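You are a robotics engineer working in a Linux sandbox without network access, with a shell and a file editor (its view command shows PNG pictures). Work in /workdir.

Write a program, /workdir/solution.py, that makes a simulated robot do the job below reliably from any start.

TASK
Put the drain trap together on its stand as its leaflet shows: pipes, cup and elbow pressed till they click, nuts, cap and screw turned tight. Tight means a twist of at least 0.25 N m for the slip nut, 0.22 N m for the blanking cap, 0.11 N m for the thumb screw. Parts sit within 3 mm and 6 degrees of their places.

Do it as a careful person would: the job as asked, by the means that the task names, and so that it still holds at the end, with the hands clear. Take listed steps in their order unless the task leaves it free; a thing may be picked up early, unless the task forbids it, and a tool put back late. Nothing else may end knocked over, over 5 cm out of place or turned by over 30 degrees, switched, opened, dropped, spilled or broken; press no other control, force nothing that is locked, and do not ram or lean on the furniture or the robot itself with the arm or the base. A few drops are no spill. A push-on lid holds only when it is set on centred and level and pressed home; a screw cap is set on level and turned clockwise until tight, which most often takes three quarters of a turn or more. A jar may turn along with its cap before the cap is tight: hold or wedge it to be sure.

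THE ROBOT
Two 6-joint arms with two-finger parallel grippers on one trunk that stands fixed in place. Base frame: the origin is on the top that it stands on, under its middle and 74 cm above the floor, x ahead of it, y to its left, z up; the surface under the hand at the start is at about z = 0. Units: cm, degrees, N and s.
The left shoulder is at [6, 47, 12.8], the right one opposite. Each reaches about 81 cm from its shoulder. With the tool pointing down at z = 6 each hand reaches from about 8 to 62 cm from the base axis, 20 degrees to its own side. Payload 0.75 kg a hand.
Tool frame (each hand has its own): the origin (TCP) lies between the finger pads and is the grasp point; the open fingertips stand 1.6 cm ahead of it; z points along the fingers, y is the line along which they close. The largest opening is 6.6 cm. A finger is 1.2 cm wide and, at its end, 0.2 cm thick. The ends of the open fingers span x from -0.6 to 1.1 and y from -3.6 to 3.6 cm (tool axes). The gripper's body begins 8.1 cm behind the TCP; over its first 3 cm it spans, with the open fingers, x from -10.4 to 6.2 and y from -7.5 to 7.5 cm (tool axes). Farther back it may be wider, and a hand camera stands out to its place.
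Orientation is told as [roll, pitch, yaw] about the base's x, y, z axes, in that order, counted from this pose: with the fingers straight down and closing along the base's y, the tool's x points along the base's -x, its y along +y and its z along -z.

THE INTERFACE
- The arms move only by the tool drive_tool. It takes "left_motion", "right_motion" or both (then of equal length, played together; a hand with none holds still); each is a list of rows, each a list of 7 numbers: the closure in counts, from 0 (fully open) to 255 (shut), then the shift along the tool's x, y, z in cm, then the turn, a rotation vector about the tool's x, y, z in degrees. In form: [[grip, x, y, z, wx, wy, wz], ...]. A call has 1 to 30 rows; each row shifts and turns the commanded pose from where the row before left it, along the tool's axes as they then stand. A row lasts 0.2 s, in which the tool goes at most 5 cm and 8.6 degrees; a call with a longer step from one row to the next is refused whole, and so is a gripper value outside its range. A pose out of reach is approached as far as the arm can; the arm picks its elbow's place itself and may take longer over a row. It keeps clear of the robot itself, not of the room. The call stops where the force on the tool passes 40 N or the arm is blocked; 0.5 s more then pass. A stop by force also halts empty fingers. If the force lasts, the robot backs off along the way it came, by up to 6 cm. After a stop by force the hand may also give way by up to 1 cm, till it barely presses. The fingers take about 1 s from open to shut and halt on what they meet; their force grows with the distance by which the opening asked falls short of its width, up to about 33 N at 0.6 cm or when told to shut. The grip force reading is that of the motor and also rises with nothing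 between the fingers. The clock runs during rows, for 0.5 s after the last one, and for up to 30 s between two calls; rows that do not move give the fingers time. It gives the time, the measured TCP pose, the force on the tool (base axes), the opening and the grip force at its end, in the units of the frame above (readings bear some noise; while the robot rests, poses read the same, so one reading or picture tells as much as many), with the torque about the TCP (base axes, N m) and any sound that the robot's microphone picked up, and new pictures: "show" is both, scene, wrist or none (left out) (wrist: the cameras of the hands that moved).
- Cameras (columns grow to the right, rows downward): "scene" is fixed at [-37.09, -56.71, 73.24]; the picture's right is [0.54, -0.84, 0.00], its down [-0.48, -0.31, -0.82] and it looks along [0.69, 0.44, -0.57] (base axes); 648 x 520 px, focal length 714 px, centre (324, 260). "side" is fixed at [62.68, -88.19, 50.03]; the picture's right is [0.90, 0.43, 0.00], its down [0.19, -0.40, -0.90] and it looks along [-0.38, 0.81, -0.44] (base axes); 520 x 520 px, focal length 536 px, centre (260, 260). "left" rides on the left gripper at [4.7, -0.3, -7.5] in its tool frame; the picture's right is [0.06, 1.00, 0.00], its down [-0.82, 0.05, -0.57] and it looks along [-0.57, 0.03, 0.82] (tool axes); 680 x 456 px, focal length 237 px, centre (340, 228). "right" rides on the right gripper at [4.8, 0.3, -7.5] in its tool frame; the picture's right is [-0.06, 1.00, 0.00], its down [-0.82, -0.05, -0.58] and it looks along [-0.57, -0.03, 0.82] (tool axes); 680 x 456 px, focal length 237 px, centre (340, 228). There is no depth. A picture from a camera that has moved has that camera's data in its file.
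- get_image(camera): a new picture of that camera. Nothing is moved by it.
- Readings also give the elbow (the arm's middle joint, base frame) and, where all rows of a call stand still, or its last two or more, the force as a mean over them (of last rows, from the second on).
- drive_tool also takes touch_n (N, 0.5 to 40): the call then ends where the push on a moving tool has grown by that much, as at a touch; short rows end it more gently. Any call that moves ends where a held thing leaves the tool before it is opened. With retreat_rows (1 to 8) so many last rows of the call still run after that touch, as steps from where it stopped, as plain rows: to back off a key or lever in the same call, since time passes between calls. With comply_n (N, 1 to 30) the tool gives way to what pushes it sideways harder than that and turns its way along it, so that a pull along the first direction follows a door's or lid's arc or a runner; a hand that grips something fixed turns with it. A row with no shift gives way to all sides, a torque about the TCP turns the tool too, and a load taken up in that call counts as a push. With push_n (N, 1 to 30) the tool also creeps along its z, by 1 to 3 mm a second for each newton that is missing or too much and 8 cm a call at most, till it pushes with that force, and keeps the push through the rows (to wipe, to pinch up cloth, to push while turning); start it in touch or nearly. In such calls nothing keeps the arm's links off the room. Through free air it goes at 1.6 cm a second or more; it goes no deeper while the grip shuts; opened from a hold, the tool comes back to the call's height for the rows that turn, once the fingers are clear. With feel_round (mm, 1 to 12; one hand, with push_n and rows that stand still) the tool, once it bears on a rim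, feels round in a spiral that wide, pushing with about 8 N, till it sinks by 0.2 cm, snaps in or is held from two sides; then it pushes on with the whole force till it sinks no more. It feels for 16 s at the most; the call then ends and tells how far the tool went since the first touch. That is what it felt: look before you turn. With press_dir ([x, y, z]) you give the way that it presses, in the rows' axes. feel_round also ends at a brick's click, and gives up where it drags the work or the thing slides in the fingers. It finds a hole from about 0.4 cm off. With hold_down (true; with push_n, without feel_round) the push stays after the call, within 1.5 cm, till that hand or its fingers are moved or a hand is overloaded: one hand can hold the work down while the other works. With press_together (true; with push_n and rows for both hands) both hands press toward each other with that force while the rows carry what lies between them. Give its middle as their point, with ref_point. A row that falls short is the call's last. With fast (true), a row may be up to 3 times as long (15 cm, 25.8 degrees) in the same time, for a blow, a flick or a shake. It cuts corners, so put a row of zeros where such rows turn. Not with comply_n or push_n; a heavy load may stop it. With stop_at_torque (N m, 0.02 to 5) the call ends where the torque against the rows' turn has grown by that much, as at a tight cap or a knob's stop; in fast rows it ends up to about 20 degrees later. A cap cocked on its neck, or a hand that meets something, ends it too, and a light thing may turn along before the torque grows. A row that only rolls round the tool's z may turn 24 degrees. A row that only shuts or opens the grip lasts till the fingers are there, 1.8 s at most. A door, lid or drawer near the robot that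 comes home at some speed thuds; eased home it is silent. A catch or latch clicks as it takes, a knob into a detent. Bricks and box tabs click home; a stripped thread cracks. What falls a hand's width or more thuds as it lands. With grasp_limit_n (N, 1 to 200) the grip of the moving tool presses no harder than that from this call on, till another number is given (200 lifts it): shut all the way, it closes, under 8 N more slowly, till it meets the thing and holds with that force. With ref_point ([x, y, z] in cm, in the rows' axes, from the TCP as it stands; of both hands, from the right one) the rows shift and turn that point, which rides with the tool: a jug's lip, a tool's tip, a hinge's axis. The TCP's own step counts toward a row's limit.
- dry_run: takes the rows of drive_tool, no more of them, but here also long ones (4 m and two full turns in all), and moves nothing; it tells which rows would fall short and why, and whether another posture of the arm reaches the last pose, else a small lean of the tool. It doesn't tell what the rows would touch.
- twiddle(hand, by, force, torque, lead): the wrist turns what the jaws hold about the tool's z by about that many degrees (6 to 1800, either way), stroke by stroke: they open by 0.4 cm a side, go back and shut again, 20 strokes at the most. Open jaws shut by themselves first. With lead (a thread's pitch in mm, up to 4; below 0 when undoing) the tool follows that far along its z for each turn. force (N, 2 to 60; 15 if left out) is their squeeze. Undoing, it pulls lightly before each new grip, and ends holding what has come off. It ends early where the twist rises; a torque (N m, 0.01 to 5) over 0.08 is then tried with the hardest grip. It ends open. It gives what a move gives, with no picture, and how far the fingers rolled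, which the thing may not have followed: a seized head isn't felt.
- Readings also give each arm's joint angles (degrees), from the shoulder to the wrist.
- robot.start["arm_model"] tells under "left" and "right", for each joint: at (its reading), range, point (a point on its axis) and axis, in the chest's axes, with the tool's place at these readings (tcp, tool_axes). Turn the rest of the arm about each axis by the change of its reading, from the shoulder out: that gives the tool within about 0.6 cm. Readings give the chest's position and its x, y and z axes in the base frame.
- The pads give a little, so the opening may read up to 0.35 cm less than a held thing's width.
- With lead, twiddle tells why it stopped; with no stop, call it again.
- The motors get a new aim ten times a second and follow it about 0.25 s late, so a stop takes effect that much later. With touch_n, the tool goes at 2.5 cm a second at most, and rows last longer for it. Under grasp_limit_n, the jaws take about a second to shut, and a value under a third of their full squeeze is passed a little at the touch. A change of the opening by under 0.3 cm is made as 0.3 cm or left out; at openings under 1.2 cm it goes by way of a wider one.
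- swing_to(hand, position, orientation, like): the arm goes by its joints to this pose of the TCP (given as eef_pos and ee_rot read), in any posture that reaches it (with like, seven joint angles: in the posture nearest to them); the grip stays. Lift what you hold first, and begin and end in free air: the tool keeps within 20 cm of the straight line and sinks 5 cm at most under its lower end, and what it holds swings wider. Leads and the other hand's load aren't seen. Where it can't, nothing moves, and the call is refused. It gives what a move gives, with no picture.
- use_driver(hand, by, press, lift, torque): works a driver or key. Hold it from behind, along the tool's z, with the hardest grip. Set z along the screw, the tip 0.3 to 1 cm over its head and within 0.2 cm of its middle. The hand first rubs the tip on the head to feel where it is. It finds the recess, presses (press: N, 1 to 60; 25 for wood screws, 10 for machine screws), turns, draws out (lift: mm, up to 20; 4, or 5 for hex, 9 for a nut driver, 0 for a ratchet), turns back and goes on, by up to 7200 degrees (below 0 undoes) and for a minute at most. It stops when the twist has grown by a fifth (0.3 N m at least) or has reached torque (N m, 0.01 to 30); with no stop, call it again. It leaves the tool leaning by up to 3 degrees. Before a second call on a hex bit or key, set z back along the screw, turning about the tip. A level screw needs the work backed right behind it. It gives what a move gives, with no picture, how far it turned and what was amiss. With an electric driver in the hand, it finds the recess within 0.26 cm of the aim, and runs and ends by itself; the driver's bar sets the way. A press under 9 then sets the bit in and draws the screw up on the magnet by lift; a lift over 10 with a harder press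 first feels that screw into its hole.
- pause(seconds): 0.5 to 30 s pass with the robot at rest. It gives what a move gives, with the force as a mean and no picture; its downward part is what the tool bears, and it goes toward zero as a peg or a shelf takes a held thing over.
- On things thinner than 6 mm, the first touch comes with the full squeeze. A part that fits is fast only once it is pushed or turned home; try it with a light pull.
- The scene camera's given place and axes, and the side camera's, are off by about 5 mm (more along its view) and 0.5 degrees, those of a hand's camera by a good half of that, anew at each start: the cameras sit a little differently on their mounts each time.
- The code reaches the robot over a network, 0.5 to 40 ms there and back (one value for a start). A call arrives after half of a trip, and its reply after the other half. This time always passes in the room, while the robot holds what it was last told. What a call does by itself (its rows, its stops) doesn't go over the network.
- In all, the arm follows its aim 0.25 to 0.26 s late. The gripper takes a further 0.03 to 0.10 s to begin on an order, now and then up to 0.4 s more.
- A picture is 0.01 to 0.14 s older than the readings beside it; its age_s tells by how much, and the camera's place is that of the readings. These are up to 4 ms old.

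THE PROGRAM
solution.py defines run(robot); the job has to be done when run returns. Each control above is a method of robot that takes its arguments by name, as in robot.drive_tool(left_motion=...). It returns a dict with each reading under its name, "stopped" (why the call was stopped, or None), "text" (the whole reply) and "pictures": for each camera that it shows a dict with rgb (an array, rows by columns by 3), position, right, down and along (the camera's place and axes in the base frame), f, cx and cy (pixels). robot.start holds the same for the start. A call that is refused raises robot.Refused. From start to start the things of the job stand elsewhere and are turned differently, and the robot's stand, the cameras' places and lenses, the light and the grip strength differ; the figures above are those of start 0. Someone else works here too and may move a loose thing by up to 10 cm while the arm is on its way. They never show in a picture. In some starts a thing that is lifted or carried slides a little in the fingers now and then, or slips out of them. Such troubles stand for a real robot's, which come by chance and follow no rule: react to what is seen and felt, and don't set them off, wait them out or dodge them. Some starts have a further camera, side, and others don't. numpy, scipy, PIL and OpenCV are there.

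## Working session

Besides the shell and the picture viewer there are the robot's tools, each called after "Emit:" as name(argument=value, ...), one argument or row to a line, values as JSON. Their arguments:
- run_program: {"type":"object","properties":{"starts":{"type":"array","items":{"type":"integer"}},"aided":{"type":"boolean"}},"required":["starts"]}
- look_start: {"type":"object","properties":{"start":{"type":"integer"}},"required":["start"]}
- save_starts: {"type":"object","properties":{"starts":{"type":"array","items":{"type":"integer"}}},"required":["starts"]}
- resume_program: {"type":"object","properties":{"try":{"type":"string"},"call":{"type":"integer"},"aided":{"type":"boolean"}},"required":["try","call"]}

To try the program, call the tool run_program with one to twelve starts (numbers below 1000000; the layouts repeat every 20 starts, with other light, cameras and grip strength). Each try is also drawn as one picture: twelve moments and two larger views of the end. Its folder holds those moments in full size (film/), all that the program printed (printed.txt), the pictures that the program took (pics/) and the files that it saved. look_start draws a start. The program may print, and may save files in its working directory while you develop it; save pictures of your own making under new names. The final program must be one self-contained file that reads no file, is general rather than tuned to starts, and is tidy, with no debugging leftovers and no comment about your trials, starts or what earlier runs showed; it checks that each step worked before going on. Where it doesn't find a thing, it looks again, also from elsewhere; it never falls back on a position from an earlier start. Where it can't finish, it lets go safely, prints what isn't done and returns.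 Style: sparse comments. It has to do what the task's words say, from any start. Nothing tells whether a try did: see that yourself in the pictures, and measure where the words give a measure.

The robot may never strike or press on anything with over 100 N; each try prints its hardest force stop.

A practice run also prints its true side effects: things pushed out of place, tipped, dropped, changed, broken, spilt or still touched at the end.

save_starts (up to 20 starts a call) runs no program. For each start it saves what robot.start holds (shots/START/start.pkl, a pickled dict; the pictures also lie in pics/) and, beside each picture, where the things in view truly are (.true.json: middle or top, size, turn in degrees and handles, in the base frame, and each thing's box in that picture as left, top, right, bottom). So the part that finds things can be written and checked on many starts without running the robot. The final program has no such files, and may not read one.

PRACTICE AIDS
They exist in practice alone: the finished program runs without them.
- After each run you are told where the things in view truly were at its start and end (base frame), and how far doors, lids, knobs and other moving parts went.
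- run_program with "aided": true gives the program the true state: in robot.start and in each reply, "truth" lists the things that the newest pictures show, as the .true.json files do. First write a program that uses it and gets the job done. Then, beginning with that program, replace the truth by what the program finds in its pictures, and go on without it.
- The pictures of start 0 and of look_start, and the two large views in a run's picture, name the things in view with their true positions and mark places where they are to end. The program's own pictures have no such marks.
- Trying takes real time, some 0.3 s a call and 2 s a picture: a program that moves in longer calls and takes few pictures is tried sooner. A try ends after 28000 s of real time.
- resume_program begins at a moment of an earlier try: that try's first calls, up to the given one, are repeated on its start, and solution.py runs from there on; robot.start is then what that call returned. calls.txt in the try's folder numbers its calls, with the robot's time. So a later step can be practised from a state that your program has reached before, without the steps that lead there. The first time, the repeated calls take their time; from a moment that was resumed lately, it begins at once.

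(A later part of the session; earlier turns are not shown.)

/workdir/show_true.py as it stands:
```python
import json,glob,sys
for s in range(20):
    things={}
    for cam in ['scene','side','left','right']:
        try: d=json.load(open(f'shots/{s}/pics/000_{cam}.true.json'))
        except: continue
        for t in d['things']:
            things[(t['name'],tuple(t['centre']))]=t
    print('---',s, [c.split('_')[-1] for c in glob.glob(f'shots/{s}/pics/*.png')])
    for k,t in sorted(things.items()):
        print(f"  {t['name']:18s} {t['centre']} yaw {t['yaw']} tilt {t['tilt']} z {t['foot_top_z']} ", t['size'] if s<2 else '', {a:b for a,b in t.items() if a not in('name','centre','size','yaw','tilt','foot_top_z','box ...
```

```bash
cd /workdir; sed -i "s/t\['yaw'\]/t.get('yaw')/; s/t\['tilt'\]/t.get('tilt')/; s/t\['foot_top_z'\]/t.get('foot_top_z')/" show_true.py; python3 show_true.py | sed -n '/--- 6/,$p' | grep -v -e 'pipe seal' -e 'branch washer' -e 'waste gasket' -e 'parts board' | cut -c1-170; python3 -c "
import scipy,cv2,numpy,PIL;print(scipy.__version__,cv2.__version__,numpy.__version__,PIL.__version__)
import importlib
for m in ['torch','sklearn','numba','matplotlib','mujoco','skimage','jax']:
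    try: importlib.import_module(m); print(m,'yes')
    except Exception as e: print(m,'no')
"; which gcc g++ cc clang
```

```text
--- 6 ['scene.png', 'left.png', 'right.png', 'side.png']
  blanking cap       [51.3, -9.8, 1.5] yaw -127.0 tilt 22 z [-0.3, 3.3]   
  long pipe          [47.4, 11.8, 2.4] yaw -177.0 tilt 90 z [0.9, 4.0]   
  outlet elbow       [53.1, -22.8, 1.9] yaw 59.0 tilt 102 z [-0.6, 4.4]   
  short pipe         [43.1, 2.3, 2.5] yaw -146.0 tilt 90 z [0.3, 4.7]   
  slip nut           [31.7, 45.5, 1.0] yaw -87.0 tilt 0 z [0.0, 2.0]   
  slip nut           [34.5, -33.6, 1.0] yaw -167.0 tilt 0 z [0.0, 2.0]   
  strainer dome      [43.0, -11.1, 2.8] yaw 32.0 tilt 0 z [0.9, 4.7]   
  thumb screw        [43.3, 18.8, 1.8] yaw -139.0 tilt 90 z [0.7, 2.8]   
  washing basket     [37.8, -51.0, 4.0] yaw 0.0 tilt 0 z [0.0, 8.0]   
  waste cup          [44.0, 48.1, 2.1] yaw -170.0 tilt 180 z [0.0, 4.3]   
  waste flange       [36.4, 21.4, 1.7] yaw -85.0 tilt 0 z [0.9, 2.5]   
  yellow t-shirt     [36.9, -50.7, 3.7] yaw None tilt None z None   {'corners': [[26.9, -57.8, 0.9], [31.8, -60.8, 0.9], [48.7, -46.0, 1.3], [41.3, -40.8, 0.7]], 'top_z':
--- 7 ['scene.png', 'left.png', 'right.png', 'side.png']
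  blanking cap       [53.2, -25.6, 1.0] yaw -178.0 tilt 0 z [0.0, 1.9]   
  long pipe          [53.3, 6.4, 2.4] yaw -180.0 tilt 93 z [0.6, 4.1]   
  outlet elbow       [53.8, -34.3, 1.7] yaw -81.0 tilt 90 z [-0.4, 3.7]   
  short pipe         [43.8, 4.1, 2.4] yaw 128.0 tilt 90 z [0.9, 4.0]   
  slip nut           [33.2, 31.7, 1.0] yaw -68.0 tilt 0 z [0.0, 2.0]   
  slip nut           [42.3, -34.3, 1.9] yaw 93.0 tilt 0 z [0.9, 2.9]   
  strainer dome      [44.8, -18.3, 2.8] yaw 19.0 tilt 0 z [0.9, 4.7]   
  thumb screw        [53.0, -10.6, 0.9] yaw 35.0 tilt 90 z [0.0, 1.8]   
  trap stand         [32.3, -5.5, 5.9] yaw -90.0 tilt 0 z [0.9, 10.9]   
  waste cup          [48.1, 19.3, 3.0] yaw -54.0 tilt 0 z [0.9, 5.2]   
  waste flange       [43.3, -4.4, 1.7] yaw -171.0 tilt 0 z [0.9, 2.5]   
--- 8 ['scene.png', 'left.png', 'right.png', 'side.png']
  blanking cap       [34.9, -21.8, 1.9] yaw 40.0 tilt 0 z [0.9, 2.8]   
  long pipe          [43.7, -0.3, 2.4] yaw -157.0 tilt 90 z [0.9, 4.0]   
  outlet elbow       [35.7, -42.3, 1.7] yaw -136.0 tilt 90 z [-0.4, 3.7]   
  short pipe         [54.0, -4.7, 1.6] yaw -44.0 tilt 90 z [-0.1, 3.3]   
  slip nut           [36.1, 26.0, 1.9] yaw -25.0 tilt 0 z [0.9, 2.9]   
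  slip nut           [39.8, -30.7, 1.9] yaw -169.0 tilt 0 z [0.9, 2.9]   
  strainer dome      [41.9, 6.4, 2.8] yaw 126.0 tilt 0 z [0.9, 4.7]   
  thumb screw        [55.8, -28.9, 0.9] yaw 176.0 tilt 90 z [-0.4, 2.2]   
  trap stand         [32.3, -5.5, 5.9] yaw -90.0 tilt 0 z [0.9, 10.9]   
  waste cup          [47.3, 35.7, 2.1] yaw 145.0 tilt 0 z [0.0, 4.3]   
  waste flange       [47.6, -13.3, 1.7] yaw 148.0 tilt 0 z [0.9, 2.5]   
--- 9 ['scene.png', 'left.png', 'right.png', 'side.png']
  blanking cap       [51.9, -25.9, 1.4] yaw -80.0 tilt 17 z [-0.1, 2.9]   
  long pipe          [53.4, -7.2, 1.5] yaw -70.0 tilt 90 z [0.0, 3.1]   
  outlet elbow       [47.2, -36.9, 2.6] yaw -147.0 tilt 90 z [0.5, 4.6]   
  short pipe         [43.8, -28.6, 2.4] yaw -176.0 tilt 90 z [0.9, 4.0]   
  slip nut           [35.1, 28.2, 1.9] yaw 103.0 tilt 0 z [0.9, 2.9]   
  slip nut           [39.4, -38.3, 1.9] yaw 154.0 tilt 0 z [0.9, 2.9]   
  strainer dome      [49.0, -16.5, 2.8] yaw 101.0 tilt 0 z [0.9, 4.7]   
  thumb screw        [46.0, 12.2, 1.8] yaw -139.0 tilt 90 z [0.6, 3.0]   
  trap stand         [32.3, -5.5, 5.9] yaw -90.0 tilt 0 z [0.9, 10.9]   
  waste cup          [48.9, 31.1, 2.3] yaw -2.0 tilt 71 z [-0.8, 5.5]   
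  waste flange       [45.5, 6.0, 1.7] yaw 20.0 tilt 0 z [0.9, 2.5]   
--- 10 ['scene.png', 'left.png', 'right.png', 'side.png']
  blanking cap       [51.0, -16.0, 1.6] yaw -4.0 tilt 27 z [-0.1, 3.3]   
  long pipe          [40.9, 8.8, 2.4] yaw 153.0 tilt 90 z [0.9, 4.0]   
  outlet elbow       [50.6, -32.3, 1.7] yaw -46.0 tilt 90 z [-0.4, 3.7]   
  short pipe         [49.0, -9.5, 2.4] yaw 56.0 tilt 90 z [0.9, 4.0]   
  slip nut           [30.4, 45.3, 1.0] yaw 117.0 tilt 0 z [0.0, 2.0]   
  slip nut           [40.0, -33.6, 1.0] yaw -137.0 tilt 0 z [0.0, 2.0]   
  strainer dome      [52.2, 9.2, 1.9] yaw 101.0 tilt 0 z [0.0, 3.8]   
  thumb screw        [52.7, 24.7, 0.9] yaw -109.0 tilt 90 z [0.0, 1.8]   
  washing basket     [37.8, -51.0, 4.0] yaw 0.0 tilt 0 z [0.0, 8.0]   
  waste cup          [45.7, 41.0, 2.3] yaw -175.0 tilt 71 z [-0.8, 5.5]   
  waste flange       [37.3, 24.5, 1.7] yaw -90.0 tilt 0 z [0.9, 2.5]   
  yellow t-shirt     [36.9, -50.7, 3.7] yaw None tilt None z None   {'corners': [[26.9, -57.8, 0.9], [31.8, -60.8, 0.9], [48.7, -46.0, 1.3], [41.3, -40.8, 0.7]], 'top_z':
--- 11 ['scene.png', 'left.png', 'right.png', 'side.png']
  blanking cap       [47.4, -19.3, 1.0] yaw 46.0 tilt 0 z [0.0, 1.9]   
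  long pipe          [48.0, 0.8, 1.6] yaw -7.0 tilt 90 z [-0.2, 3.4]   
  outlet elbow       [38.4, -36.7, 2.6] yaw 41.0 tilt 90 z [0.5, 4.6]   
  short pipe         [33.6, -23.7, 2.4] yaw 153.0 tilt 90 z [0.9, 4.0]   
  slip nut           [31.1, -40.1, 1.8] yaw 104.0 tilt 18 z [-0.1, 3.7]   
  slip nut           [32.5, 34.8, 1.0] yaw 28.0 tilt 0 z [0.0, 2.0]   
  strainer dome      [48.3, -4.8, 1.9] yaw 104.0 tilt 0 z [0.0, 3.8]   
  thumb screw        [49.0, -13.2, 0.9] yaw -19.0 tilt 90 z [0.0, 1.8]   
  trap stand         [27.3, -5.5, 5.9] yaw -90.0 tilt 0 z [0.9, 10.9]   
  waste cup          [43.8, 17.4, 3.0] yaw 95.0 tilt 0 z [0.9, 5.2]   
  waste flange       [45.8, 8.6, 1.5] yaw -3.0 tilt 34 z [-0.7, 3.8]   
--- 12 ['scene.png', 'left.png', 'right.png', 'side.png']
  blanking cap       [41.4, 0.0, 1.9] yaw -47.0 tilt 0 z [0.9, 2.8]   
  long pipe          [42.8, 11.0, 2.4] yaw -168.0 tilt 90 z [0.9, 4.0]   
  outlet elbow       [32.0, -42.9, 1.7] yaw 160.0 tilt 90 z [-0.4, 3.7]   
  short pipe         [41.0, -6.1, 2.4] yaw 155.0 tilt 90 z [0.9, 4.0]   
  slip nut           [38.7, 25.5, 1.9] yaw -73.0 tilt 0 z [0.9, 2.9]   
  slip nut           [39.5, -37.3, 1.9] yaw 93.0 tilt 0 z [0.9, 2.9]   
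  strainer dome      [53.2, -11.9, 1.9] yaw -11.0 tilt 0 z [0.0, 3.8]   
  thumb screw        [52.6, 8.8, 0.9] yaw -24.0 tilt 90 z [0.0, 1.8]   
  trap stand         [32.3, -5.5, 5.9] yaw -90.0 tilt 0 z [0.9, 10.9]   
  waste cup          [48.0, 21.0, 3.0] yaw -114.0 tilt 0 z [0.9, 5.2]   
  waste flange       [36.0, 11.1, 1.7] yaw 88.0 tilt 0 z [0.9, 2.5]   
--- 13 ['scene.png', 'left.png', 'right.png', 'side.png']
  blanking cap       [51.4, -18.5, 1.5] yaw 98.0 tilt 20 z [-0.1, 3.1]   
  long pipe          [41.3, 3.1, 2.4] yaw 152.0 tilt 90 z [0.9, 4.0]   
  outlet elbow       [47.1, -36.2, 2.6] yaw 8.0 tilt 90 z [0.5, 4.6]   
  short pipe         [42.5, -9.4, 2.4] yaw 139.0 tilt 90 z [0.9, 4.0]   
  slip nut           [33.5, -41.0, 1.6] yaw -30.0 tilt 13 z [-0.2, 3.3]   
  slip nut           [48.8, 17.4, 1.9] yaw -2.0 tilt 0 z [0.9, 2.9]   
  strainer dome      [44.3, -3.2, 2.8] yaw -92.0 tilt 0 z [0.9, 4.7]   
  thumb screw        [36.5, -24.2, 1.8] yaw -171.0 tilt 90 z [0.9, 2.7]   
  trap stand         [32.3, -5.5, 5.9] yaw -90.0 tilt 0 z [0.9, 10.9]   
  waste cup          [36.8, 34.4, 2.1] yaw 139.0 tilt 0 z [0.0, 4.3]   
  waste flange       [50.9, 2.2, 1.4] yaw 166.0 tilt 27 z [-0.8, 3.7]   
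--- 14 ['scene.png', 'left.png', 'right.png', 'side.png']
  blanking cap       [41.2, -8.9, 1.9] yaw 30.0 tilt 0 z [0.9, 2.8]   
  long pipe          [53.1, 6.8, 2.1] yaw 0.0 tilt 83 z [-0.1, 4.2]   
  outlet elbow       [51.1, -35.5, 2.3] yaw 128.0 tilt 112 z [-0.6, 5.2]   
  short pipe         [43.7, -27.3, 2.4] yaw 90.0 tilt 90 z [0.9, 4.0]   
  slip nut           [35.1, 29.3, 1.7] yaw 168.0 tilt 17 z [-0.1, 3.5]   
  slip nut           [39.8, -43.9, 1.0] yaw 78.0 tilt 0 z [0.0, 2.0]   
  strainer dome      [52.7, -4.4, 1.9] yaw -175.0 tilt 0 z [0.0, 3.8]   
  thumb screw        [50.3, -14.3, 1.8] yaw 111.0 tilt 90 z [0.7, 2.9]   
  trap stand         [32.3, -5.5, 5.9] yaw -90.0 tilt 0 z [0.9, 10.9]   
  waste cup          [38.4, 37.8, 2.1] yaw 75.0 tilt 0 z [0.0, 4.3]   
  waste flange       [44.5, 5.2, 1.7] yaw 6.0 tilt 0 z [0.9, 2.5]   
--- 15 ['scene.png', 'left.png', 'right.png', 'side.png']
  blanking cap       [49.0, -5.5, 1.9] yaw -81.0 tilt 0 z [0.9, 2.8]   
  long pipe          [46.0, -13.3, 2.4] yaw 154.0 tilt 90 z [0.9, 4.0]   
  outlet elbow       [42.3, -40.5, 2.3] yaw -82.0 tilt 92 z [-0.4, 5.0]   
  short pipe         [52.8, -18.8, 1.6] yaw -11.0 tilt 90 z [-0.6, 3.8]   
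  slip nut           [32.8, 35.0, 1.0] yaw -80.0 tilt 0 z [0.0, 2.0]   
  slip nut           [46.1, -30.6, 1.9] yaw 77.0 tilt 0 z [0.9, 2.9]   
  strainer dome      [53.6, 11.1, 1.5] yaw 93.0 tilt 90 z [-0.2, 3.1]   
  thumb screw        [50.3, -25.2, 1.8] yaw 14.0 tilt 90 z [0.9, 2.7]   
  trap stand         [32.3, -5.5, 5.9] yaw -90.0 tilt 0 z [0.9, 10.9]   
  waste cup          [40.8, 16.9, 3.0] yaw 162.0 tilt 0 z [0.9, 5.2]   
  waste flange       [45.8, 3.6, 1.7] yaw 67.0 tilt 0 z [0.9, 2.5]   
--- 16 ['scene.png', 'left.png', 'right.png', 'side.png']
  blanking cap       [48.0, -22.8, 1.9] yaw -105.0 tilt 0 z [0.9, 2.8]   
  long pipe          [39.2, 12.8, 2.4] yaw 178.0 tilt 90 z [0.9, 4.0]   
  outlet elbow       [45.2, -35.2, 2.6] yaw 85.0 tilt 90 z [0.5, 4.6]   
  short pipe         [44.8, 3.4, 2.4] yaw -157.0 tilt 90 z [0.9, 4.0]   
  slip nut           [33.7, -40.2, 1.7] yaw 1.0 tilt 18 z [0.0, 3.5]   
  slip nut           [42.1, 30.3, 1.5] yaw 93.0 tilt 13 z [0.0, 3.1]   
  strainer dome      [52.2, -8.7, 1.9] yaw -15.0 tilt 0 z [0.0, 3.8]   
  thumb screw        [42.2, -16.3, 1.8] yaw -169.0 tilt 90 z [0.7, 2.8]   
  washing basket     [37.8, -61.0, 4.0] yaw 0.0 tilt 0 z [0.0, 8.0]   
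  waste cup          [32.2, 36.0, 2.1] yaw -12.0 tilt 0 z [0.0, 4.3]   
  waste flange       [52.0, 2.4, 1.2] yaw -24.0 tilt 16 z [-0.6, 3.0]   
  yellow t-shirt     [36.9, -60.7, 3.7] yaw None tilt None z None   {'corners': [[26.9, -67.8, 0.9], [31.9, -70.8, 0.9], [48.7, -55.9, 1.3], [41.3, -50.8, 0.7]], 'top_z':
--- 17 ['scene.png', 'left.png', 'right.png', 'side.png']
  blanking cap       [43.5, -26.3, 1.9] yaw -14.0 tilt 0 z [0.9, 2.8]   
  long pipe          [53.3, -8.4, 2.2] yaw 17.0 tilt 95 z [0.2, 4.1]   
  outlet elbow       [40.7, -42.1, 1.7] yaw 158.0 tilt 90 z [-0.1, 3.6]   
  short pipe         [42.6, 0.1, 2.4] yaw 177.0 tilt 90 z [0.9, 4.0]   
  slip nut           [32.7, 29.8, 1.6] yaw -64.0 tilt 14 z [-0.2, 3.4]   
  slip nut           [37.3, -33.5, 1.9] yaw -90.0 tilt 0 z [0.9, 2.9]   
  strainer dome      [47.8, -7.2, 2.8] yaw -112.0 tilt 0 z [0.9, 4.7]   
  thumb screw        [55.6, -32.2, 0.9] yaw 137.0 tilt 90 z [-0.4, 2.1]   
  trap stand         [32.3, -5.5, 5.9] yaw -90.0 tilt 0 z [0.9, 10.9]   
  waste cup          [42.1, 22.2, 3.0] yaw -113.0 tilt 0 z [0.9, 5.2]   
  waste flange       [46.7, 10.5, 1.7] yaw 112.0 tilt 0 z [0.9, 2.5]   
--- 18 ['scene.png', 'left.png', 'right.png', 'side.png']
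  blanking cap       [40.6, -11.8, 1.9] yaw 123.0 tilt 0 z [0.9, 2.8]   
  long pipe          [53.9, 12.5, 1.6] yaw 30.0 tilt 90 z [-0.6, 3.8]   
  outlet elbow       [48.2, -26.6, 2.6] yaw -136.0 tilt 90 z [0.5, 4.6]   
  short pipe         [55.7, 0.9, 1.5] yaw 1.0 tilt 90 z [-0.6, 3.7]   
  slip nut           [37.3, 32.5, 1.9] yaw -90.0 tilt 0 z [0.9, 2.9]   
  slip nut           [39.4, -31.7, 1.5] yaw 160.0 tilt 11 z [-0.1, 3.1]   
  strainer dome      [41.5, -5.1, 2.8] yaw 123.0 tilt 0 z [0.9, 4.7]   
  thumb screw        [54.2, -5.3, 0.9] yaw -127.0 tilt 90 z [-0.3, 2.1]   
  washing basket     [37.8, -51.0, 4.0] yaw 0.0 tilt 0 z [0.0, 8.0]   
  waste cup          [49.9, 26.5, 3.0] yaw -164.0 tilt 0 z [0.9, 5.2]   
  waste flange       [43.6, 2.5, 1.7] yaw 154.0 tilt 0 z [0.9, 2.5]   
  yellow t-shirt     [36.9, -50.7, 3.7] yaw None tilt None z None   {'corners': [[26.9, -57.8, 0.9], [31.8, -60.8, 0.9], [48.7, -46.0, 1.3], [41.3, -40.8, 0.7]], 'top_z':
--- 19 ['scene.png', 'left.png', 'right.png', 'side.png']
  blanking cap       [42.4, -11.1, 1.9] yaw -14.0 tilt 0 z [0.9, 2.8]   
  long pipe          [54.5, 8.4, 1.5] yaw 18.0 tilt 90 z [0.0, 3.1]   
  outlet elbow       [44.7, -28.3, 2.6] yaw -166.0 tilt 90 z [0.5, 4.6]   
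  short pipe         [53.4, -17.7, 1.5] yaw 134.0 tilt 90 z [0.0, 3.1]   
  slip nut           [33.1, -30.5, 1.7] yaw 16.0 tilt 16 z [-0.1, 3.5]   
  slip nut           [48.4, 36.8, 1.9] yaw -116.0 tilt 0 z [0.9, 2.9]   
  strainer dome      [41.8, -4.5, 2.8] yaw -113.0 tilt 0 z [0.9, 4.7]   
  thumb screw        [54.5, -10.9, 0.9] yaw -31.0 tilt 90 z [0.0, 1.8]   
  washing basket     [37.8, -51.0, 4.0] yaw 0.0 tilt 0 z [0.0, 8.0]   
  waste cup          [49.0, 28.6, 3.0] yaw -118.0 tilt 0 z [0.9, 5.2]   
  waste flange       [47.5, 19.2, 1.7] yaw 179.0 tilt 0 z [0.9, 2.5]   
  yellow t-shirt     [36.9, -50.7, 3.7] yaw None tilt None z None   {'corners': [[26.9, -57.8, 0.9], [31.8, -60.8, 0.9], [48.7, -46.0, 1.3], [41.3, -40.8, 0.7]], 'top_z':
1.16.1 4.12.0 2.3.5 12.3.0
torch no
sklearn no
numba no
matplotlib no
mujoco yes
skimage no
jax nowhich: no gcc in (/usr/local/sbin:/usr/local/bin:/usr/sbin:/usr/bin:/sbin:/bin)
which: no g++ in (/usr/local/sbin:/usr/local/bin:/usr/sbin:/usr/bin:/sbin:/bin)
which: no cc in (/usr/local/sbin:/usr/local/bin:/usr/sbin:/usr/bin:/sbin:/bin)
which: no clang in (/usr/local/sbin:/usr/local/bin:/usr/sbin:/usr/bin:/sbin:/bin)
```

```bash
cd /workdir; mkdir -p v; python3 -c "
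from PIL import Image
im=Image.open('shots/0/pics/000_scene.png'); print(im.size)
im.crop((80,20,320,250)).resize((1200,1150),Image.LANCZOS).save('v/a.png')
im.crop((60,180,560,500)).resize((1500,960),Image.LANCZOS).save('v/b.png')
W=Image.new('RGB',(648*3,520*2))
for i,s in enumerate([1,3,5,6,10,18]):
    W.paste(Image.open(f'shots/{s}/pics/000_scene.png'),((i%3)*648,(i//3)*520))
W.save('v/c.png')
"
```

```text
(648, 520)
```

View /workdir/v/a.png

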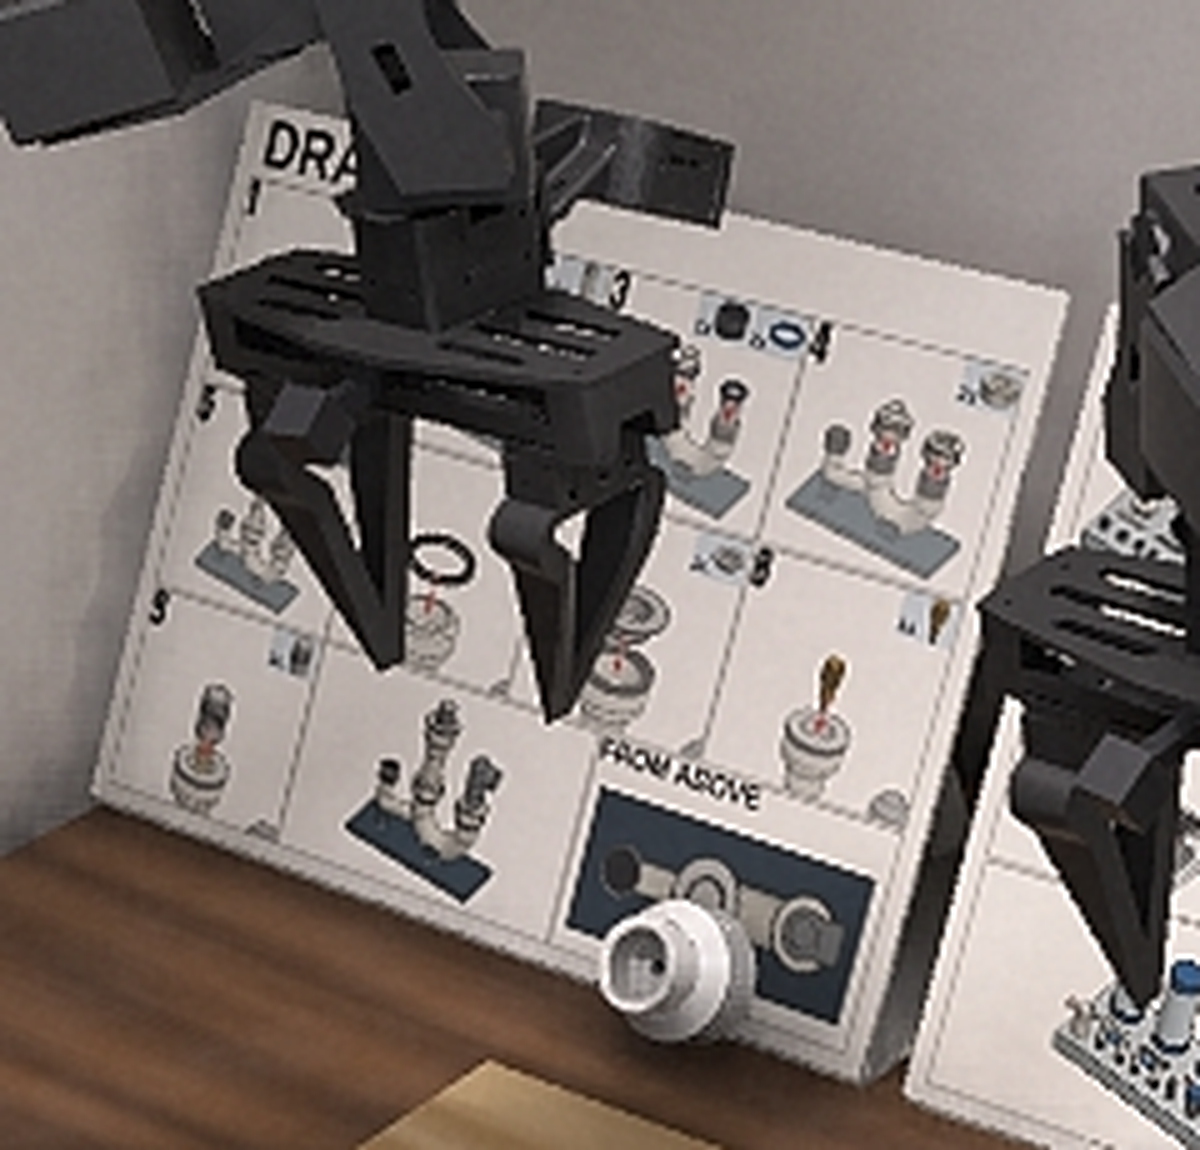

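View /workdir/v/b.png

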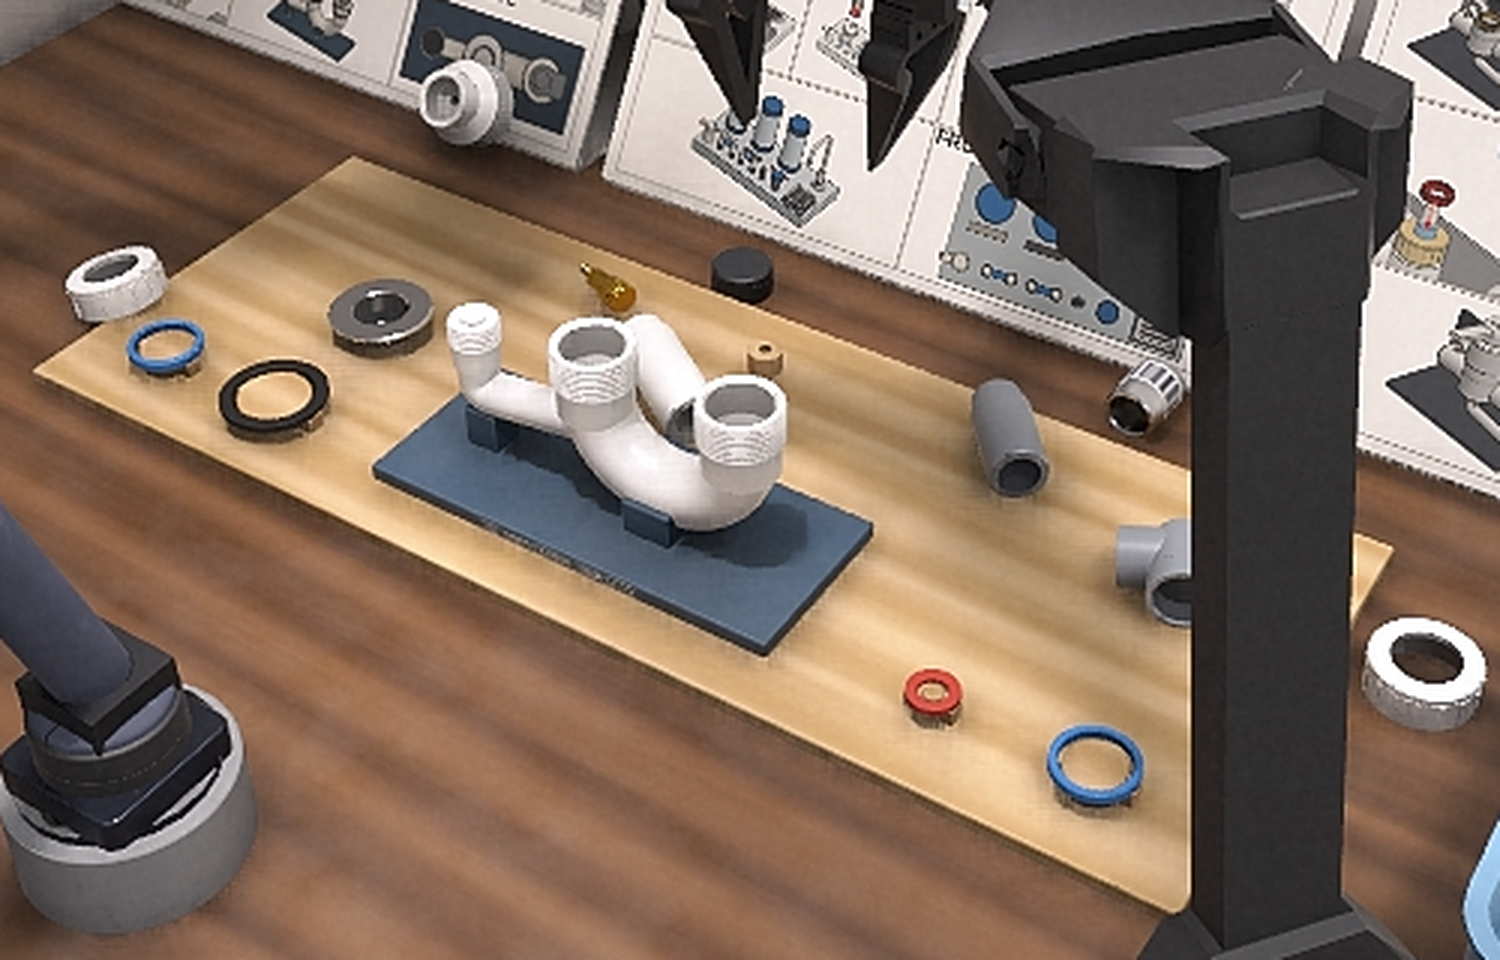

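View /workdir/v/c.png

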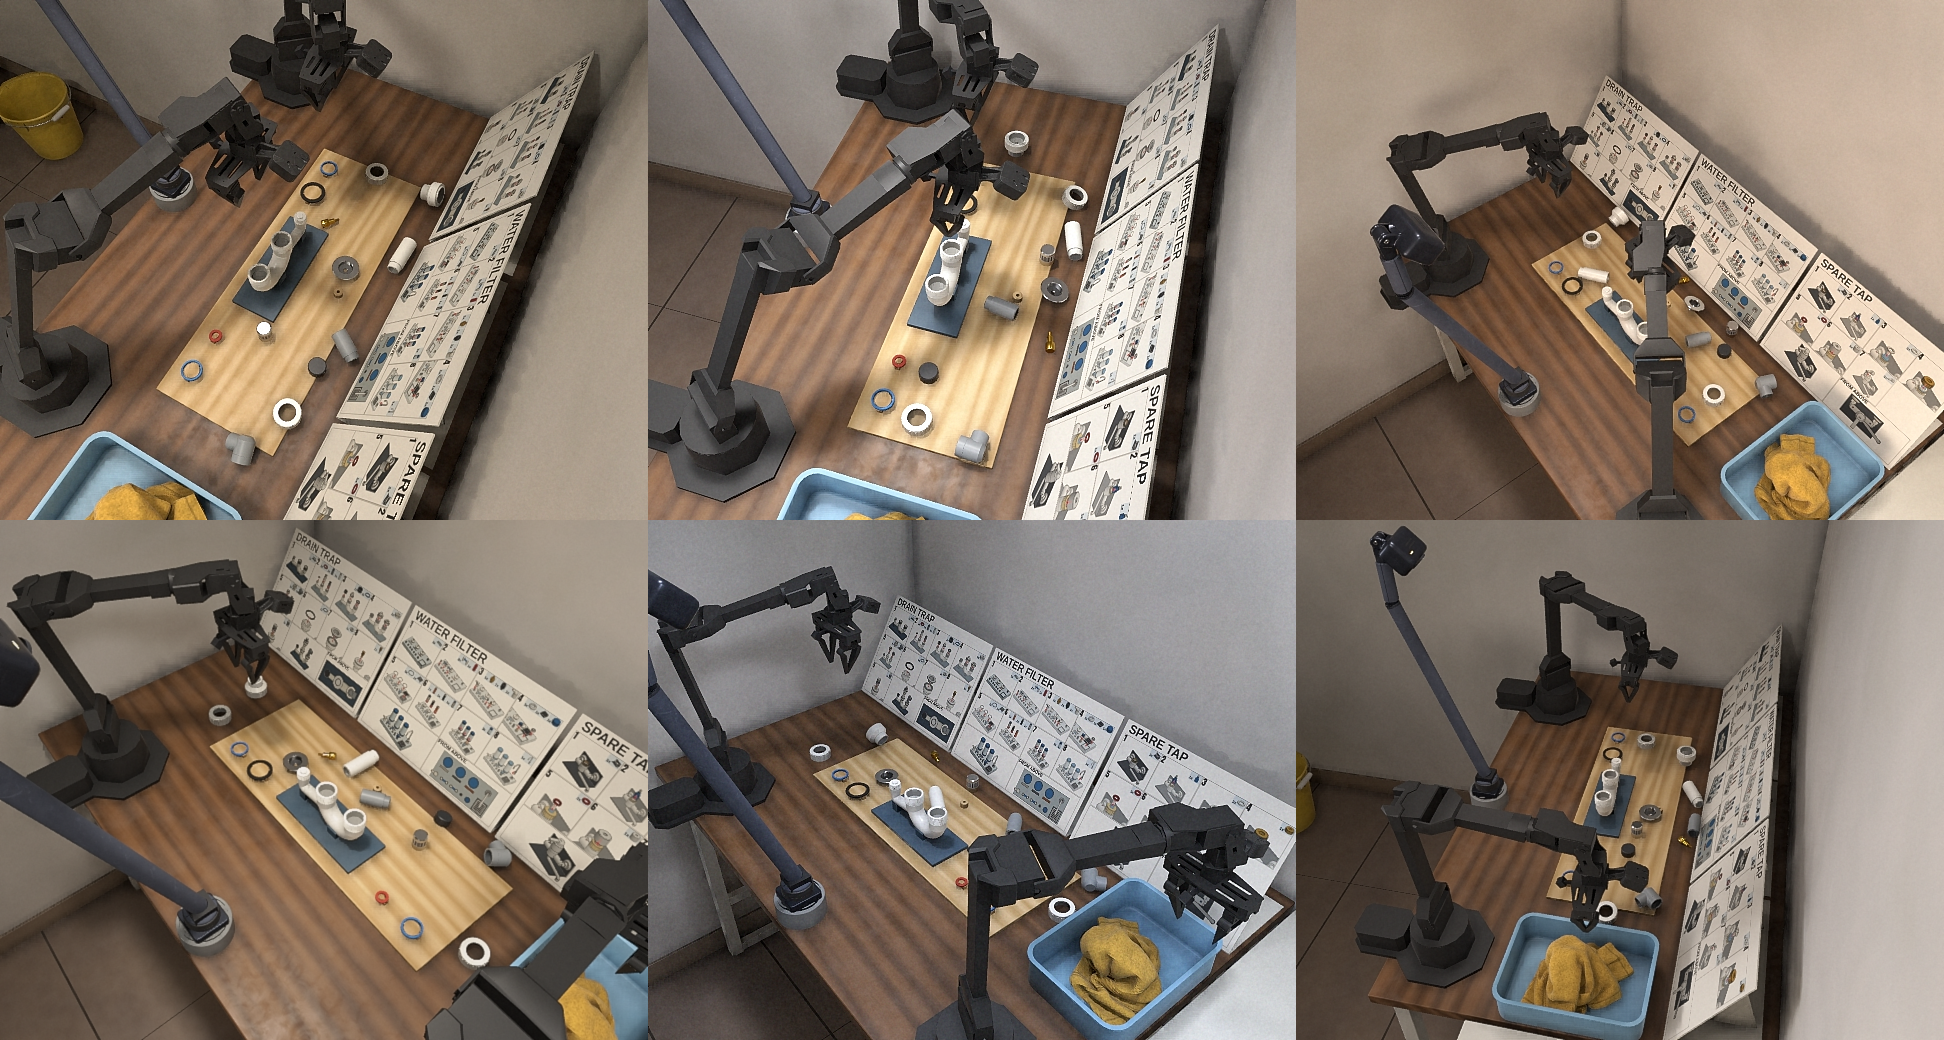

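```bash
cd /workdir; mkdir -p dev; cat > dev/lib0.py <<'E'
import numpy as np, time, os, pickle
from scipy.spatial.transform import Rotation as Rot
R0=np.diag([-1.,1,-1])
def rot_of(e): return Rot.from_euler('xyz',e,degrees=True).as_matrix()@R0
def eul_of(R): return Rot.from_matrix(R@R0).as_euler('xyz',degrees=True)
def rv(v): return Rot.from_rotvec(np.radians(v)).as_matrix()
class Bot:
    def __init__(s,robot):
        s.r=robot; s.last=robot.start; s.grip={'left':0,'right':0}; s.log=[]
        s.cmd={h:s.pose(h) for h in('left','right')}
    def pose(s,h): return np.array(s.last[h+'_eef_pos']),rot_of(s.last[h+'_ee_rot'])
    def rows(s,h,p,R,step=3.,turn=7.,p0=None,R0_=None):
        p0,Ra=s.cmd[h]
        w=Rot.from_matrix(Ra.T@R).as_rotvec(degrees=True)
        n=int(max(1,np.ceil(np.linalg.norm(p-p0)/step),np.ceil(np.linalg.norm(w)/turn)))
        out=[];Rc=Ra
        for i in range(n):
            out.append([s.grip[h],*(Rc.T@(p-p0)/n),*(w/n)]); Rc=Rc@rv(w/n)
        return [[float(x) for x in r] for r in out]
    def go(s,h,p,R,show='none',step=3.,turn=7.,still=0,**kw):
        p=np.array(p,float); rows=s.rows(h,p,R,step,turn)+[[s.grip[h],0,0,0,0,0,0]]*still
        while rows:
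            part,rows=rows[:30],rows[30:]
            a={h+'_motion':part}
            if show!='none' and not rows: a['show']=show
            s.last=s.r.drive_tool(**a,**kw)
            if s.last['stopped']: break
        s.cmd[h]=(p,R)
        pm,Rm=s.pose(h)
        print(h,'cmd',np.round(p,2),np.round(eul_of(R),1),'err',np.round(pm-p,2),np.round(Rot.from_matrix(Rm@R.T).as_rotvec(degrees=True),1),'F',s.last[h+'_wrist_force'],s.last['stopped'],'t',s.last['t'])
        s.log.append(s.last)
        return s.last
E
cat > dev/e1.py <<'E'
def run(robot):
    print(os.getcwd(), os.listdir('.'), os.path.exists('/workdir/dev/lib0.py'))
    print([m for m in dir(robot) if not m.startswith('_')])
    print(robot.start.get('truth'))
    b=Bot(robot)
    r=b.go('right',[25,-30,25],rot_of([0,0,0]))
    print(r['text'])
    for p in [(42,36,24),(47,44,24),(47,30,24),(45,44,14),(45,30,14),(44,37,9)]:
        r=b.go('left',p,rot_of([0,-30,0]),show='wrist',still=2)
    print(r['text']); print({k:v for k,v in r.items() if k not in('pictures','text')})
    r=b.go('left',(42,36,24),rot_of([0,0,0]),still=2)
    r=b.go('left',(30,40,24),rot_of([0,0,0]),still=2)
    r=robot.get_image(camera='scene'); print({k:v for k,v in r.items() if k not in('pictures',)})
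E
cat dev/lib0.py dev/e1.py > solution.py
```

```text
(no output)
```

Emit:
run_program(
  starts=[0],
  aided=true,
)

```text
start 0: the program ran to its end; ended at 18 s after 10 calls; force stops 0; side effects: none; picture: runs/002_start0/film.png
truly, at the start (base frame, cm): pipe seal middle [23.8, 22.5, 2.1], turned -90.0 degrees; pipe seal middle [23.8, -33.5, 2.1], turned -90.0 degrees; branch washer middle [23.8, -25.5, 2.0], turned -90.0 degrees; waste gasket middle [23.8, 14.5, 2.0], turned -90.0 degrees; waste flange middle [32.3, 14.5, 1.7], turned -90.0 degrees; strainer dome middle [48.9, -24.4, 1.4], turned -94.0 degrees; long pipe middle [35.7, -2.6, 2.5], turned -34.0 degrees; short pipe middle [41.0, -20.2, 2.4], turned 111.0 degrees; slip nut middle [26.9, 29.7, 1.6], turned -83.0 degrees; slip nut middle [37.6, -43.5, 1.0], turned 170.0 degrees; outlet elbow middle [36.3, -31.3, 2.6], turned 111.0 degrees; blanking cap middle [47.3, 0.3, 1.0], turned 134.0 degrees; waste cup middle [51.1, 24.2, 3.2], turned -47.0 degrees; thumb screw middle [41.5, 5.9, 1.8], turned 85.0 degrees; trap stand middle [27.3, -5.5, 5.9], turned -90.0 degrees; trap parts board middle [32.3, -5.5, 1.1], turned -90.0 degrees
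truly, at the end (base frame, cm): pipe seal middle [23.8, 22.5, 2.1], turned -90.0 degrees; pipe seal middle [23.8, -33.5, 2.1], turned -90.0 degrees; branch washer middle [23.8, -25.5, 2.0], turned -90.0 degrees; waste gasket middle [23.8, 14.5, 2.0], turned -90.0 degrees; waste flange middle [32.3, 14.5, 1.7], turned -90.0 degrees; strainer dome middle [48.9, -24.4, 1.4], turned -94.0 degrees; long pipe middle [35.7, -2.6, 2.5], turned -34.0 degrees; short pipe middle [41.0, -20.2, 2.4], turned 111.0 degrees; slip nut middle [26.9, 29.7, 1.6], turned -83.0 degrees; slip nut middle [37.6, -43.5, 1.0], turned 170.0 degrees; outlet elbow middle [36.3, -31.3, 2.6], turned 111.0 degrees; blanking cap middle [47.3, 0.3, 1.0], turned 134.0 degrees; waste cup middle [51.1, 24.2, 3.2], turned -47.0 degrees; thumb screw middle [41.5, 5.9, 1.8], turned 85.0 degrees; trap stand middle [27.3, -5.5, 5.9], turned -90.0 degrees; trap leaflet middle [62.0, 36.9, 13.3], turned -91.0 degrees
'name': 'trap stand', 'centre': [27.3, -5.5, 5.9], 'size': [24.0, 10.0, 10.0], 'yaw': -90.0, 'tilt': 0, 'foot_top_z': [0.9, 10.9]}]}
left cmd [42. 36. 24.] [0. 0. 0.] err [-0.3   0.14 -0.04] [-0.7 -0.1  0.1] F [-7.7, 1.6, -3.7] None t 16.1
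left cmd [30. 40. 24.] [0. 0. 0.] err [ 0.24  0.13 -0.2 ] [-0.6  0.4  0. ] F [5.7, -2.2, 2.1] None t 18.0
{'stopped': None, 'text': 'taken', 'taken': '', 'truth': [{'name': 'pipe seal', 'centre': [23.8, 22.5, 2.1], 'size': [4.0, 4.0, 0.6], 'yaw': -90.0, 'tilt': 0, 'foot_top_z': [1.8, 2.4]}, {'name': 'pipe seal', 'centre': [23.8, -33.5, 2.1], 'size': [4.0, 4.0, 0.6], 'yaw': -90.0, 'tilt': 0, 'foot_top_z': [1.8, 2.4]}, {'name': 'branch washer', 'centre': [23.8, -25.5, 2.0], 'size': [2.5, 2.5, 0.4], 'yaw': -90.0, 'tilt': 0, 'foot_top_z': [1.8, 2.2]}, {'name': 'waste gasket', 'centre': [23.8, 14.5, 2.0], 'size': [5.6, 5.6, 0.4], 'yaw': -90.0, 'tilt': 0, 'foot_top_z': [1.8, 2.2]}, {'name': 'waste flange', 'centre': [32.3, 14.5, 1.7], 'size': [5.6, 5.6, 1.6], 'yaw': -90.0, 'tilt': 0, 'foot_top_z': [0.9, 2.5]}, {'name': 'strainer dome', 'centre': [48.9, -24.4, 1.4], 'size': [2.9, 2.9, 3.8], 'yaw': -94.0, 'tilt': 89, 'foot_top_z': [0.0, 2.9]}, {'name': 'long pipe', 'centre': [35.7, -2.6, 2.5], 'size': [3.1, 3.1, 8.2], 'yaw': -34.0, 'tilt': 90, 'foot_top_z': [0.9, 4.0]}, {'name': 'short pipe', 'centre': [41.0, -20.2, 2.4], 'size': [3.1, 3.1, 6.2], 'yaw': 111.0, 'tilt': 90, 'foot_top_z': [0.9, 4.0]}, {'name': 'slip nut', 'centre': [26.9, 29.7, 1.6], 'size': [5.0, 5.0, 2.0], 'yaw': -83.0, 'tilt': 15, 'foot_top_z': [-0.1, 3.3]}, {'name': 'slip nut', 'centre': [37.6, -43.5, 1.0], 'size': [5.0, 5.0, 2.0], 'yaw': 170.0, 'tilt': 0, 'foot_top_z': [0.0, 2.0]}, {'name': 'outlet elbow', 'centre': [36.3, -31.3, 2.6], 'size': [5.0, 3.5, 4.6], 'yaw': 111.0, 'tilt': 90, 'foot_top_z': [0.5, 4.6]}, {'name': 'blanking cap', 'centre': [47.3, 0.3, 1.0], 'size': [3.6, 3.6, 1.9], 'yaw': 134.0, 'tilt': 0, 'foot_top_z': [0.0, 1.9]}, {'name': 'waste cup', 'centre': [51.1, 24.2, 3.2], 'size': [5.2, 5.2, 4.2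], 'yaw': -47.0, 'tilt': 123, 'foot_top_z': [-0.9, 7.3]}, {'name': 'thumb screw', 'centre': [41.5, 5.9, 1.8], 'size': [1.8, 1.8, 4.1], 'yaw': 85.0, 'tilt': 90, 'foot_top_z': [0.9, 2.7]}, {'name': 'trap stand', 'centre': [27.3, -5.5, 5.9], 'size': [24.0, 10.0, 10.0], 'yaw': -90.0, 'tilt': 0, 'foot_top_z': [0.9, 10.9]}, {'name': 'trap leaflet', 'centre': [62.0, 36.9, 13.3], 'size': [42.0, 19.3, 26.5], 'yaw': -91.0, 'tilt': 0, 'foot_top_z': [0.0, 26.5]}]}
```

```bash
cd /workdir; ls -R runs | head -60; cut -c1-400 runs/002_start0/printed.txt; cat runs/002_start0/calls.txt | cut -c1-300
```

```text
runs:
002_start0

runs/002_start0:
calls.txt
film
film.png
pics
printed.txt
solution.py

runs/002_start0/film:
00_0s.png
01_0s.png
02_6s.png
03_6s.png
04_12s.png
05_12s.png
06_18s.png
07_18s.png
08_18s.png
09_18s.png
10_18s.png
11_18s.png

runs/002_start0/pics:
000_left.json
000_left.png
000_right.json
000_right.png
000_scene.json
000_scene.png
000_side.json
000_side.png
002_left.json
002_left.png
003_left.json
003_left.png
005_left.json
005_left.png
006_left.json
006_left.png
007_left.json
007_left.png
009_left.json
009_left.png
013_scene.json
013_scene.png
/workdir/runs/002_start0 ['.link', 'solution.py', 'printed.txt', 'pics'] True
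['Refused', 'start']
[{'name': 'pipe seal', 'centre': [23.8, 22.5, 2.1], 'size': [4.0, 4.0, 0.6], 'yaw': -90.0, 'tilt': 0, 'foot_top_z': [1.8, 2.4]}, {'name': 'pipe seal', 'centre': [23.8, -33.5, 2.1], 'size': [4.0, 4.0, 0.6], 'yaw': -90.0, 'tilt': 0, 'foot_top_z': [1.8, 2.4]}, {'name': 'branch washer', 'centre': [23.8, -25.5, 2.0], 'size': [2.5, 2.5, 0.4], 'yaw': -90.0, 'tilt': 0, 'foot_top_z': [1.8, 2.2]}, {'name': 
right cmd [ 25. -30.  25.] [0. 0. 0.] err [ 0.19  0.29 -0.02] [ 0.3 -0.1  0. ] F [4.2, 5.8, 3.1] None t 1.8
t: 1.8
left_eef_pos: [32.74, 13.62, 27.24]
left_ee_rot: [0.5, 0.4, -0.1]
left_wrist_force: [-3.2, 3.9, -3.8]
left_torque: [-0.12, -0.16, -0.02]
left_finger_gap: 6.59
left_finger_force: 0.1
left_joint angles: [51.3, 15.7, 0.0, 60.5, 0.0, 104.4, 51.1]
left_elbow: [14.7, 36.19, 40.09]
right_eef_pos: [25.19, -29.71, 24.98]
right_ee_rot: [0.3, -0.1, 0.0]
right_wrist_force: [4.2, 5.8, 3.1]
right_torque: [0.09, -0.18, -0.04]
right_finger_gap: 6.59
right_finger_force: 0.1
right_joint angles: [41.9, -19.1, 0.0, 105.6, 0.2, 93.3, 41.8]
right_elbow: [2.89, -49.8, 43.09]
right joints allow a turn about the tool's z of: [130.0, -210.0]
chest position: [0.0, 0.02, 12.8]
chest axes: [[1.0, 0.0, 0.0], [0.0, 1.0, 0.0], [0.0, 0.0, 1.0]]
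left cmd [42. 36. 24.] [  0. -30.   0.] err [ 0.16  0.05 -0.89] [-0.3  1.  -0.1] F [5.7, -2.5, 1.3] None t 4.5
left cmd [47. 44. 24.] [  0. -30.   0.] err [-0.42 -0.03 -0.2 ] [-0.7  0.2  0. ] F [-5.2, -0.2, -1.6] None t 6.3
left cmd [47. 30. 24.] [  0. -30.   0.] err [-0.41  0.37  0.44] [-0.6 -0.1 -0.1] F [-4.8, 4.3, -3.9] None t 8.2
left cmd [45. 44. 14.] [  0. -30.   0.] err [ 0.35 -0.2  -0.58] [-0.6  1.1 -0. ] F [7.3, -2.1, 1.4] None t 10.4
left cmd [45. 30. 14.] [  0. -30.   0.] err [-0.12  0.19  0.36] [-0.6 -0.2  0. ] F [-5.4, 4.2, -1.1] None t 12.4
left cmd [44. 37.  9.] [  0. -30.   0.] err [-0.02 -0.26 -0.72] [-0.2  1.   0. ] F [6.6, -3.0, -0.5] None t 13.9
t: 13.9
left_eef_pos: [43.98, 36.74, 8.28]
left_ee_rot: [-0.2, -29.0, 0.1]
left_wrist_force: [6.6, -3.0, -0.5]
left_mean force: [6.47, -3.12, -1.67]
left_torque: [0.11, 0.19, 0.05]
left_finger_gap: 6.59
left_finger_force: 0.1
left_joint angles: [19.8, -0.9, 0.0, 125.8, -19.6, 29.0, 34.8]
left_elbow: [11.1, 45.08, 42.91]
right_eef_pos: [25.01, -29.92, 24.87]
right_ee_rot: [0.2, 0.1, -0.1]
right_wrist_force: [3.3, 3.8, 1.2]
right_mean force: [2.91, 2.73, 0.73]
right_torque: [0.02, -0.08, -0.03]
right_finger_gap: 6.59
right_finger_force: 0.0
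right_joint angles: [41.7, -19.5, 0.0, 106.1, 0.3, 93.4, 41.8]
right_elbow: [2.69, -49.88, 43.1]
left joints allow a turn about the tool's z of: [210.0, -140.0]
chest position: [0.0, 0.02, 12.8]
chest axes: [[1.0, 0.0, 0.0], [0.0, 1.0, 0.0], [0.0, 0.0, 1.0]]
{'stopped': None, 't': 13.9, 'left_eef_pos': [43.98, 36.74, 8.28], 'left_ee_rot': [-0.2, -29.0, 0.1], 'left_wrist_force': [6.6, -3.0, -0.5], 'left_mean force': [6.47, -3.12, -1.67], 'left_torque': [0.11, 0.19, 0.05], 'left_finger_gap': 6.59, 'left_finger_force': 0.1, 'left_joint angles': [19.8, -0.9, 0.0, 125.8, -19.6, 29.0, 34.8], 'left_elbow': [11.1, 45.08, 42.91], 'right_eef_pos': [25.01, -29.9
left cmd [42. 36. 24.] [0. 0. 0.] err [-0.3   0.14 -0.04] [-0.7 -0.1  0.1] F [-7.7, 1.6, -3.7] None t 16.1
left cmd [30. 40. 24.] [0. 0. 0.] err [ 0.24  0.13 -0.2 ] [-0.6  0.4  0. ] F [5.7, -2.2, 2.1] None t 18.0
{'stopped': None, 'text': 'taken', 'taken': '', 'truth': [{'name': 'pipe seal', 'centre': [23.8, 22.5, 2.1], 'size': [4.0, 4.0, 0.6], 'yaw': -90.0, 'tilt': 0, 'foot_top_z': [1.8, 2.4]}, {'name': 'pipe seal', 'centre': [23.8, -33.5, 2.1], 'size': [4.0, 4.0, 0.6], 'yaw': -90.0, 'tilt': 0, 'foot_top_z': [1.8, 2.4]}, {'name': 'branch washer', 'centre': [23.8, -25.5, 2.0], 'size': [2.5, 2.5, 0.4], 'yaw
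1 1.8 s drive_tool
2 4.5 s drive_tool
3 6.3 s drive_tool
4 8.2 s drive_tool
5 10.4 s drive_tool
6 12.4 s drive_tool
7 13.9 s drive_tool
8 16.1 s drive_tool
9 18.0 s drive_tool
10 18.1 s get_image
```

```bash
cd /workdir; python3 -c "
from PIL import Image
W=Image.new('RGB',(680*3,456*2))
for i,s in enumerate([2,3,5,6,7,9]):
    W.paste(Image.open(f'runs/002_start0/pics/{s:03d}_left.png').rotate(180),((i%3)*680,(i//3)*456))
W.save('v/c.png')
"
```

```text
(no output)
```

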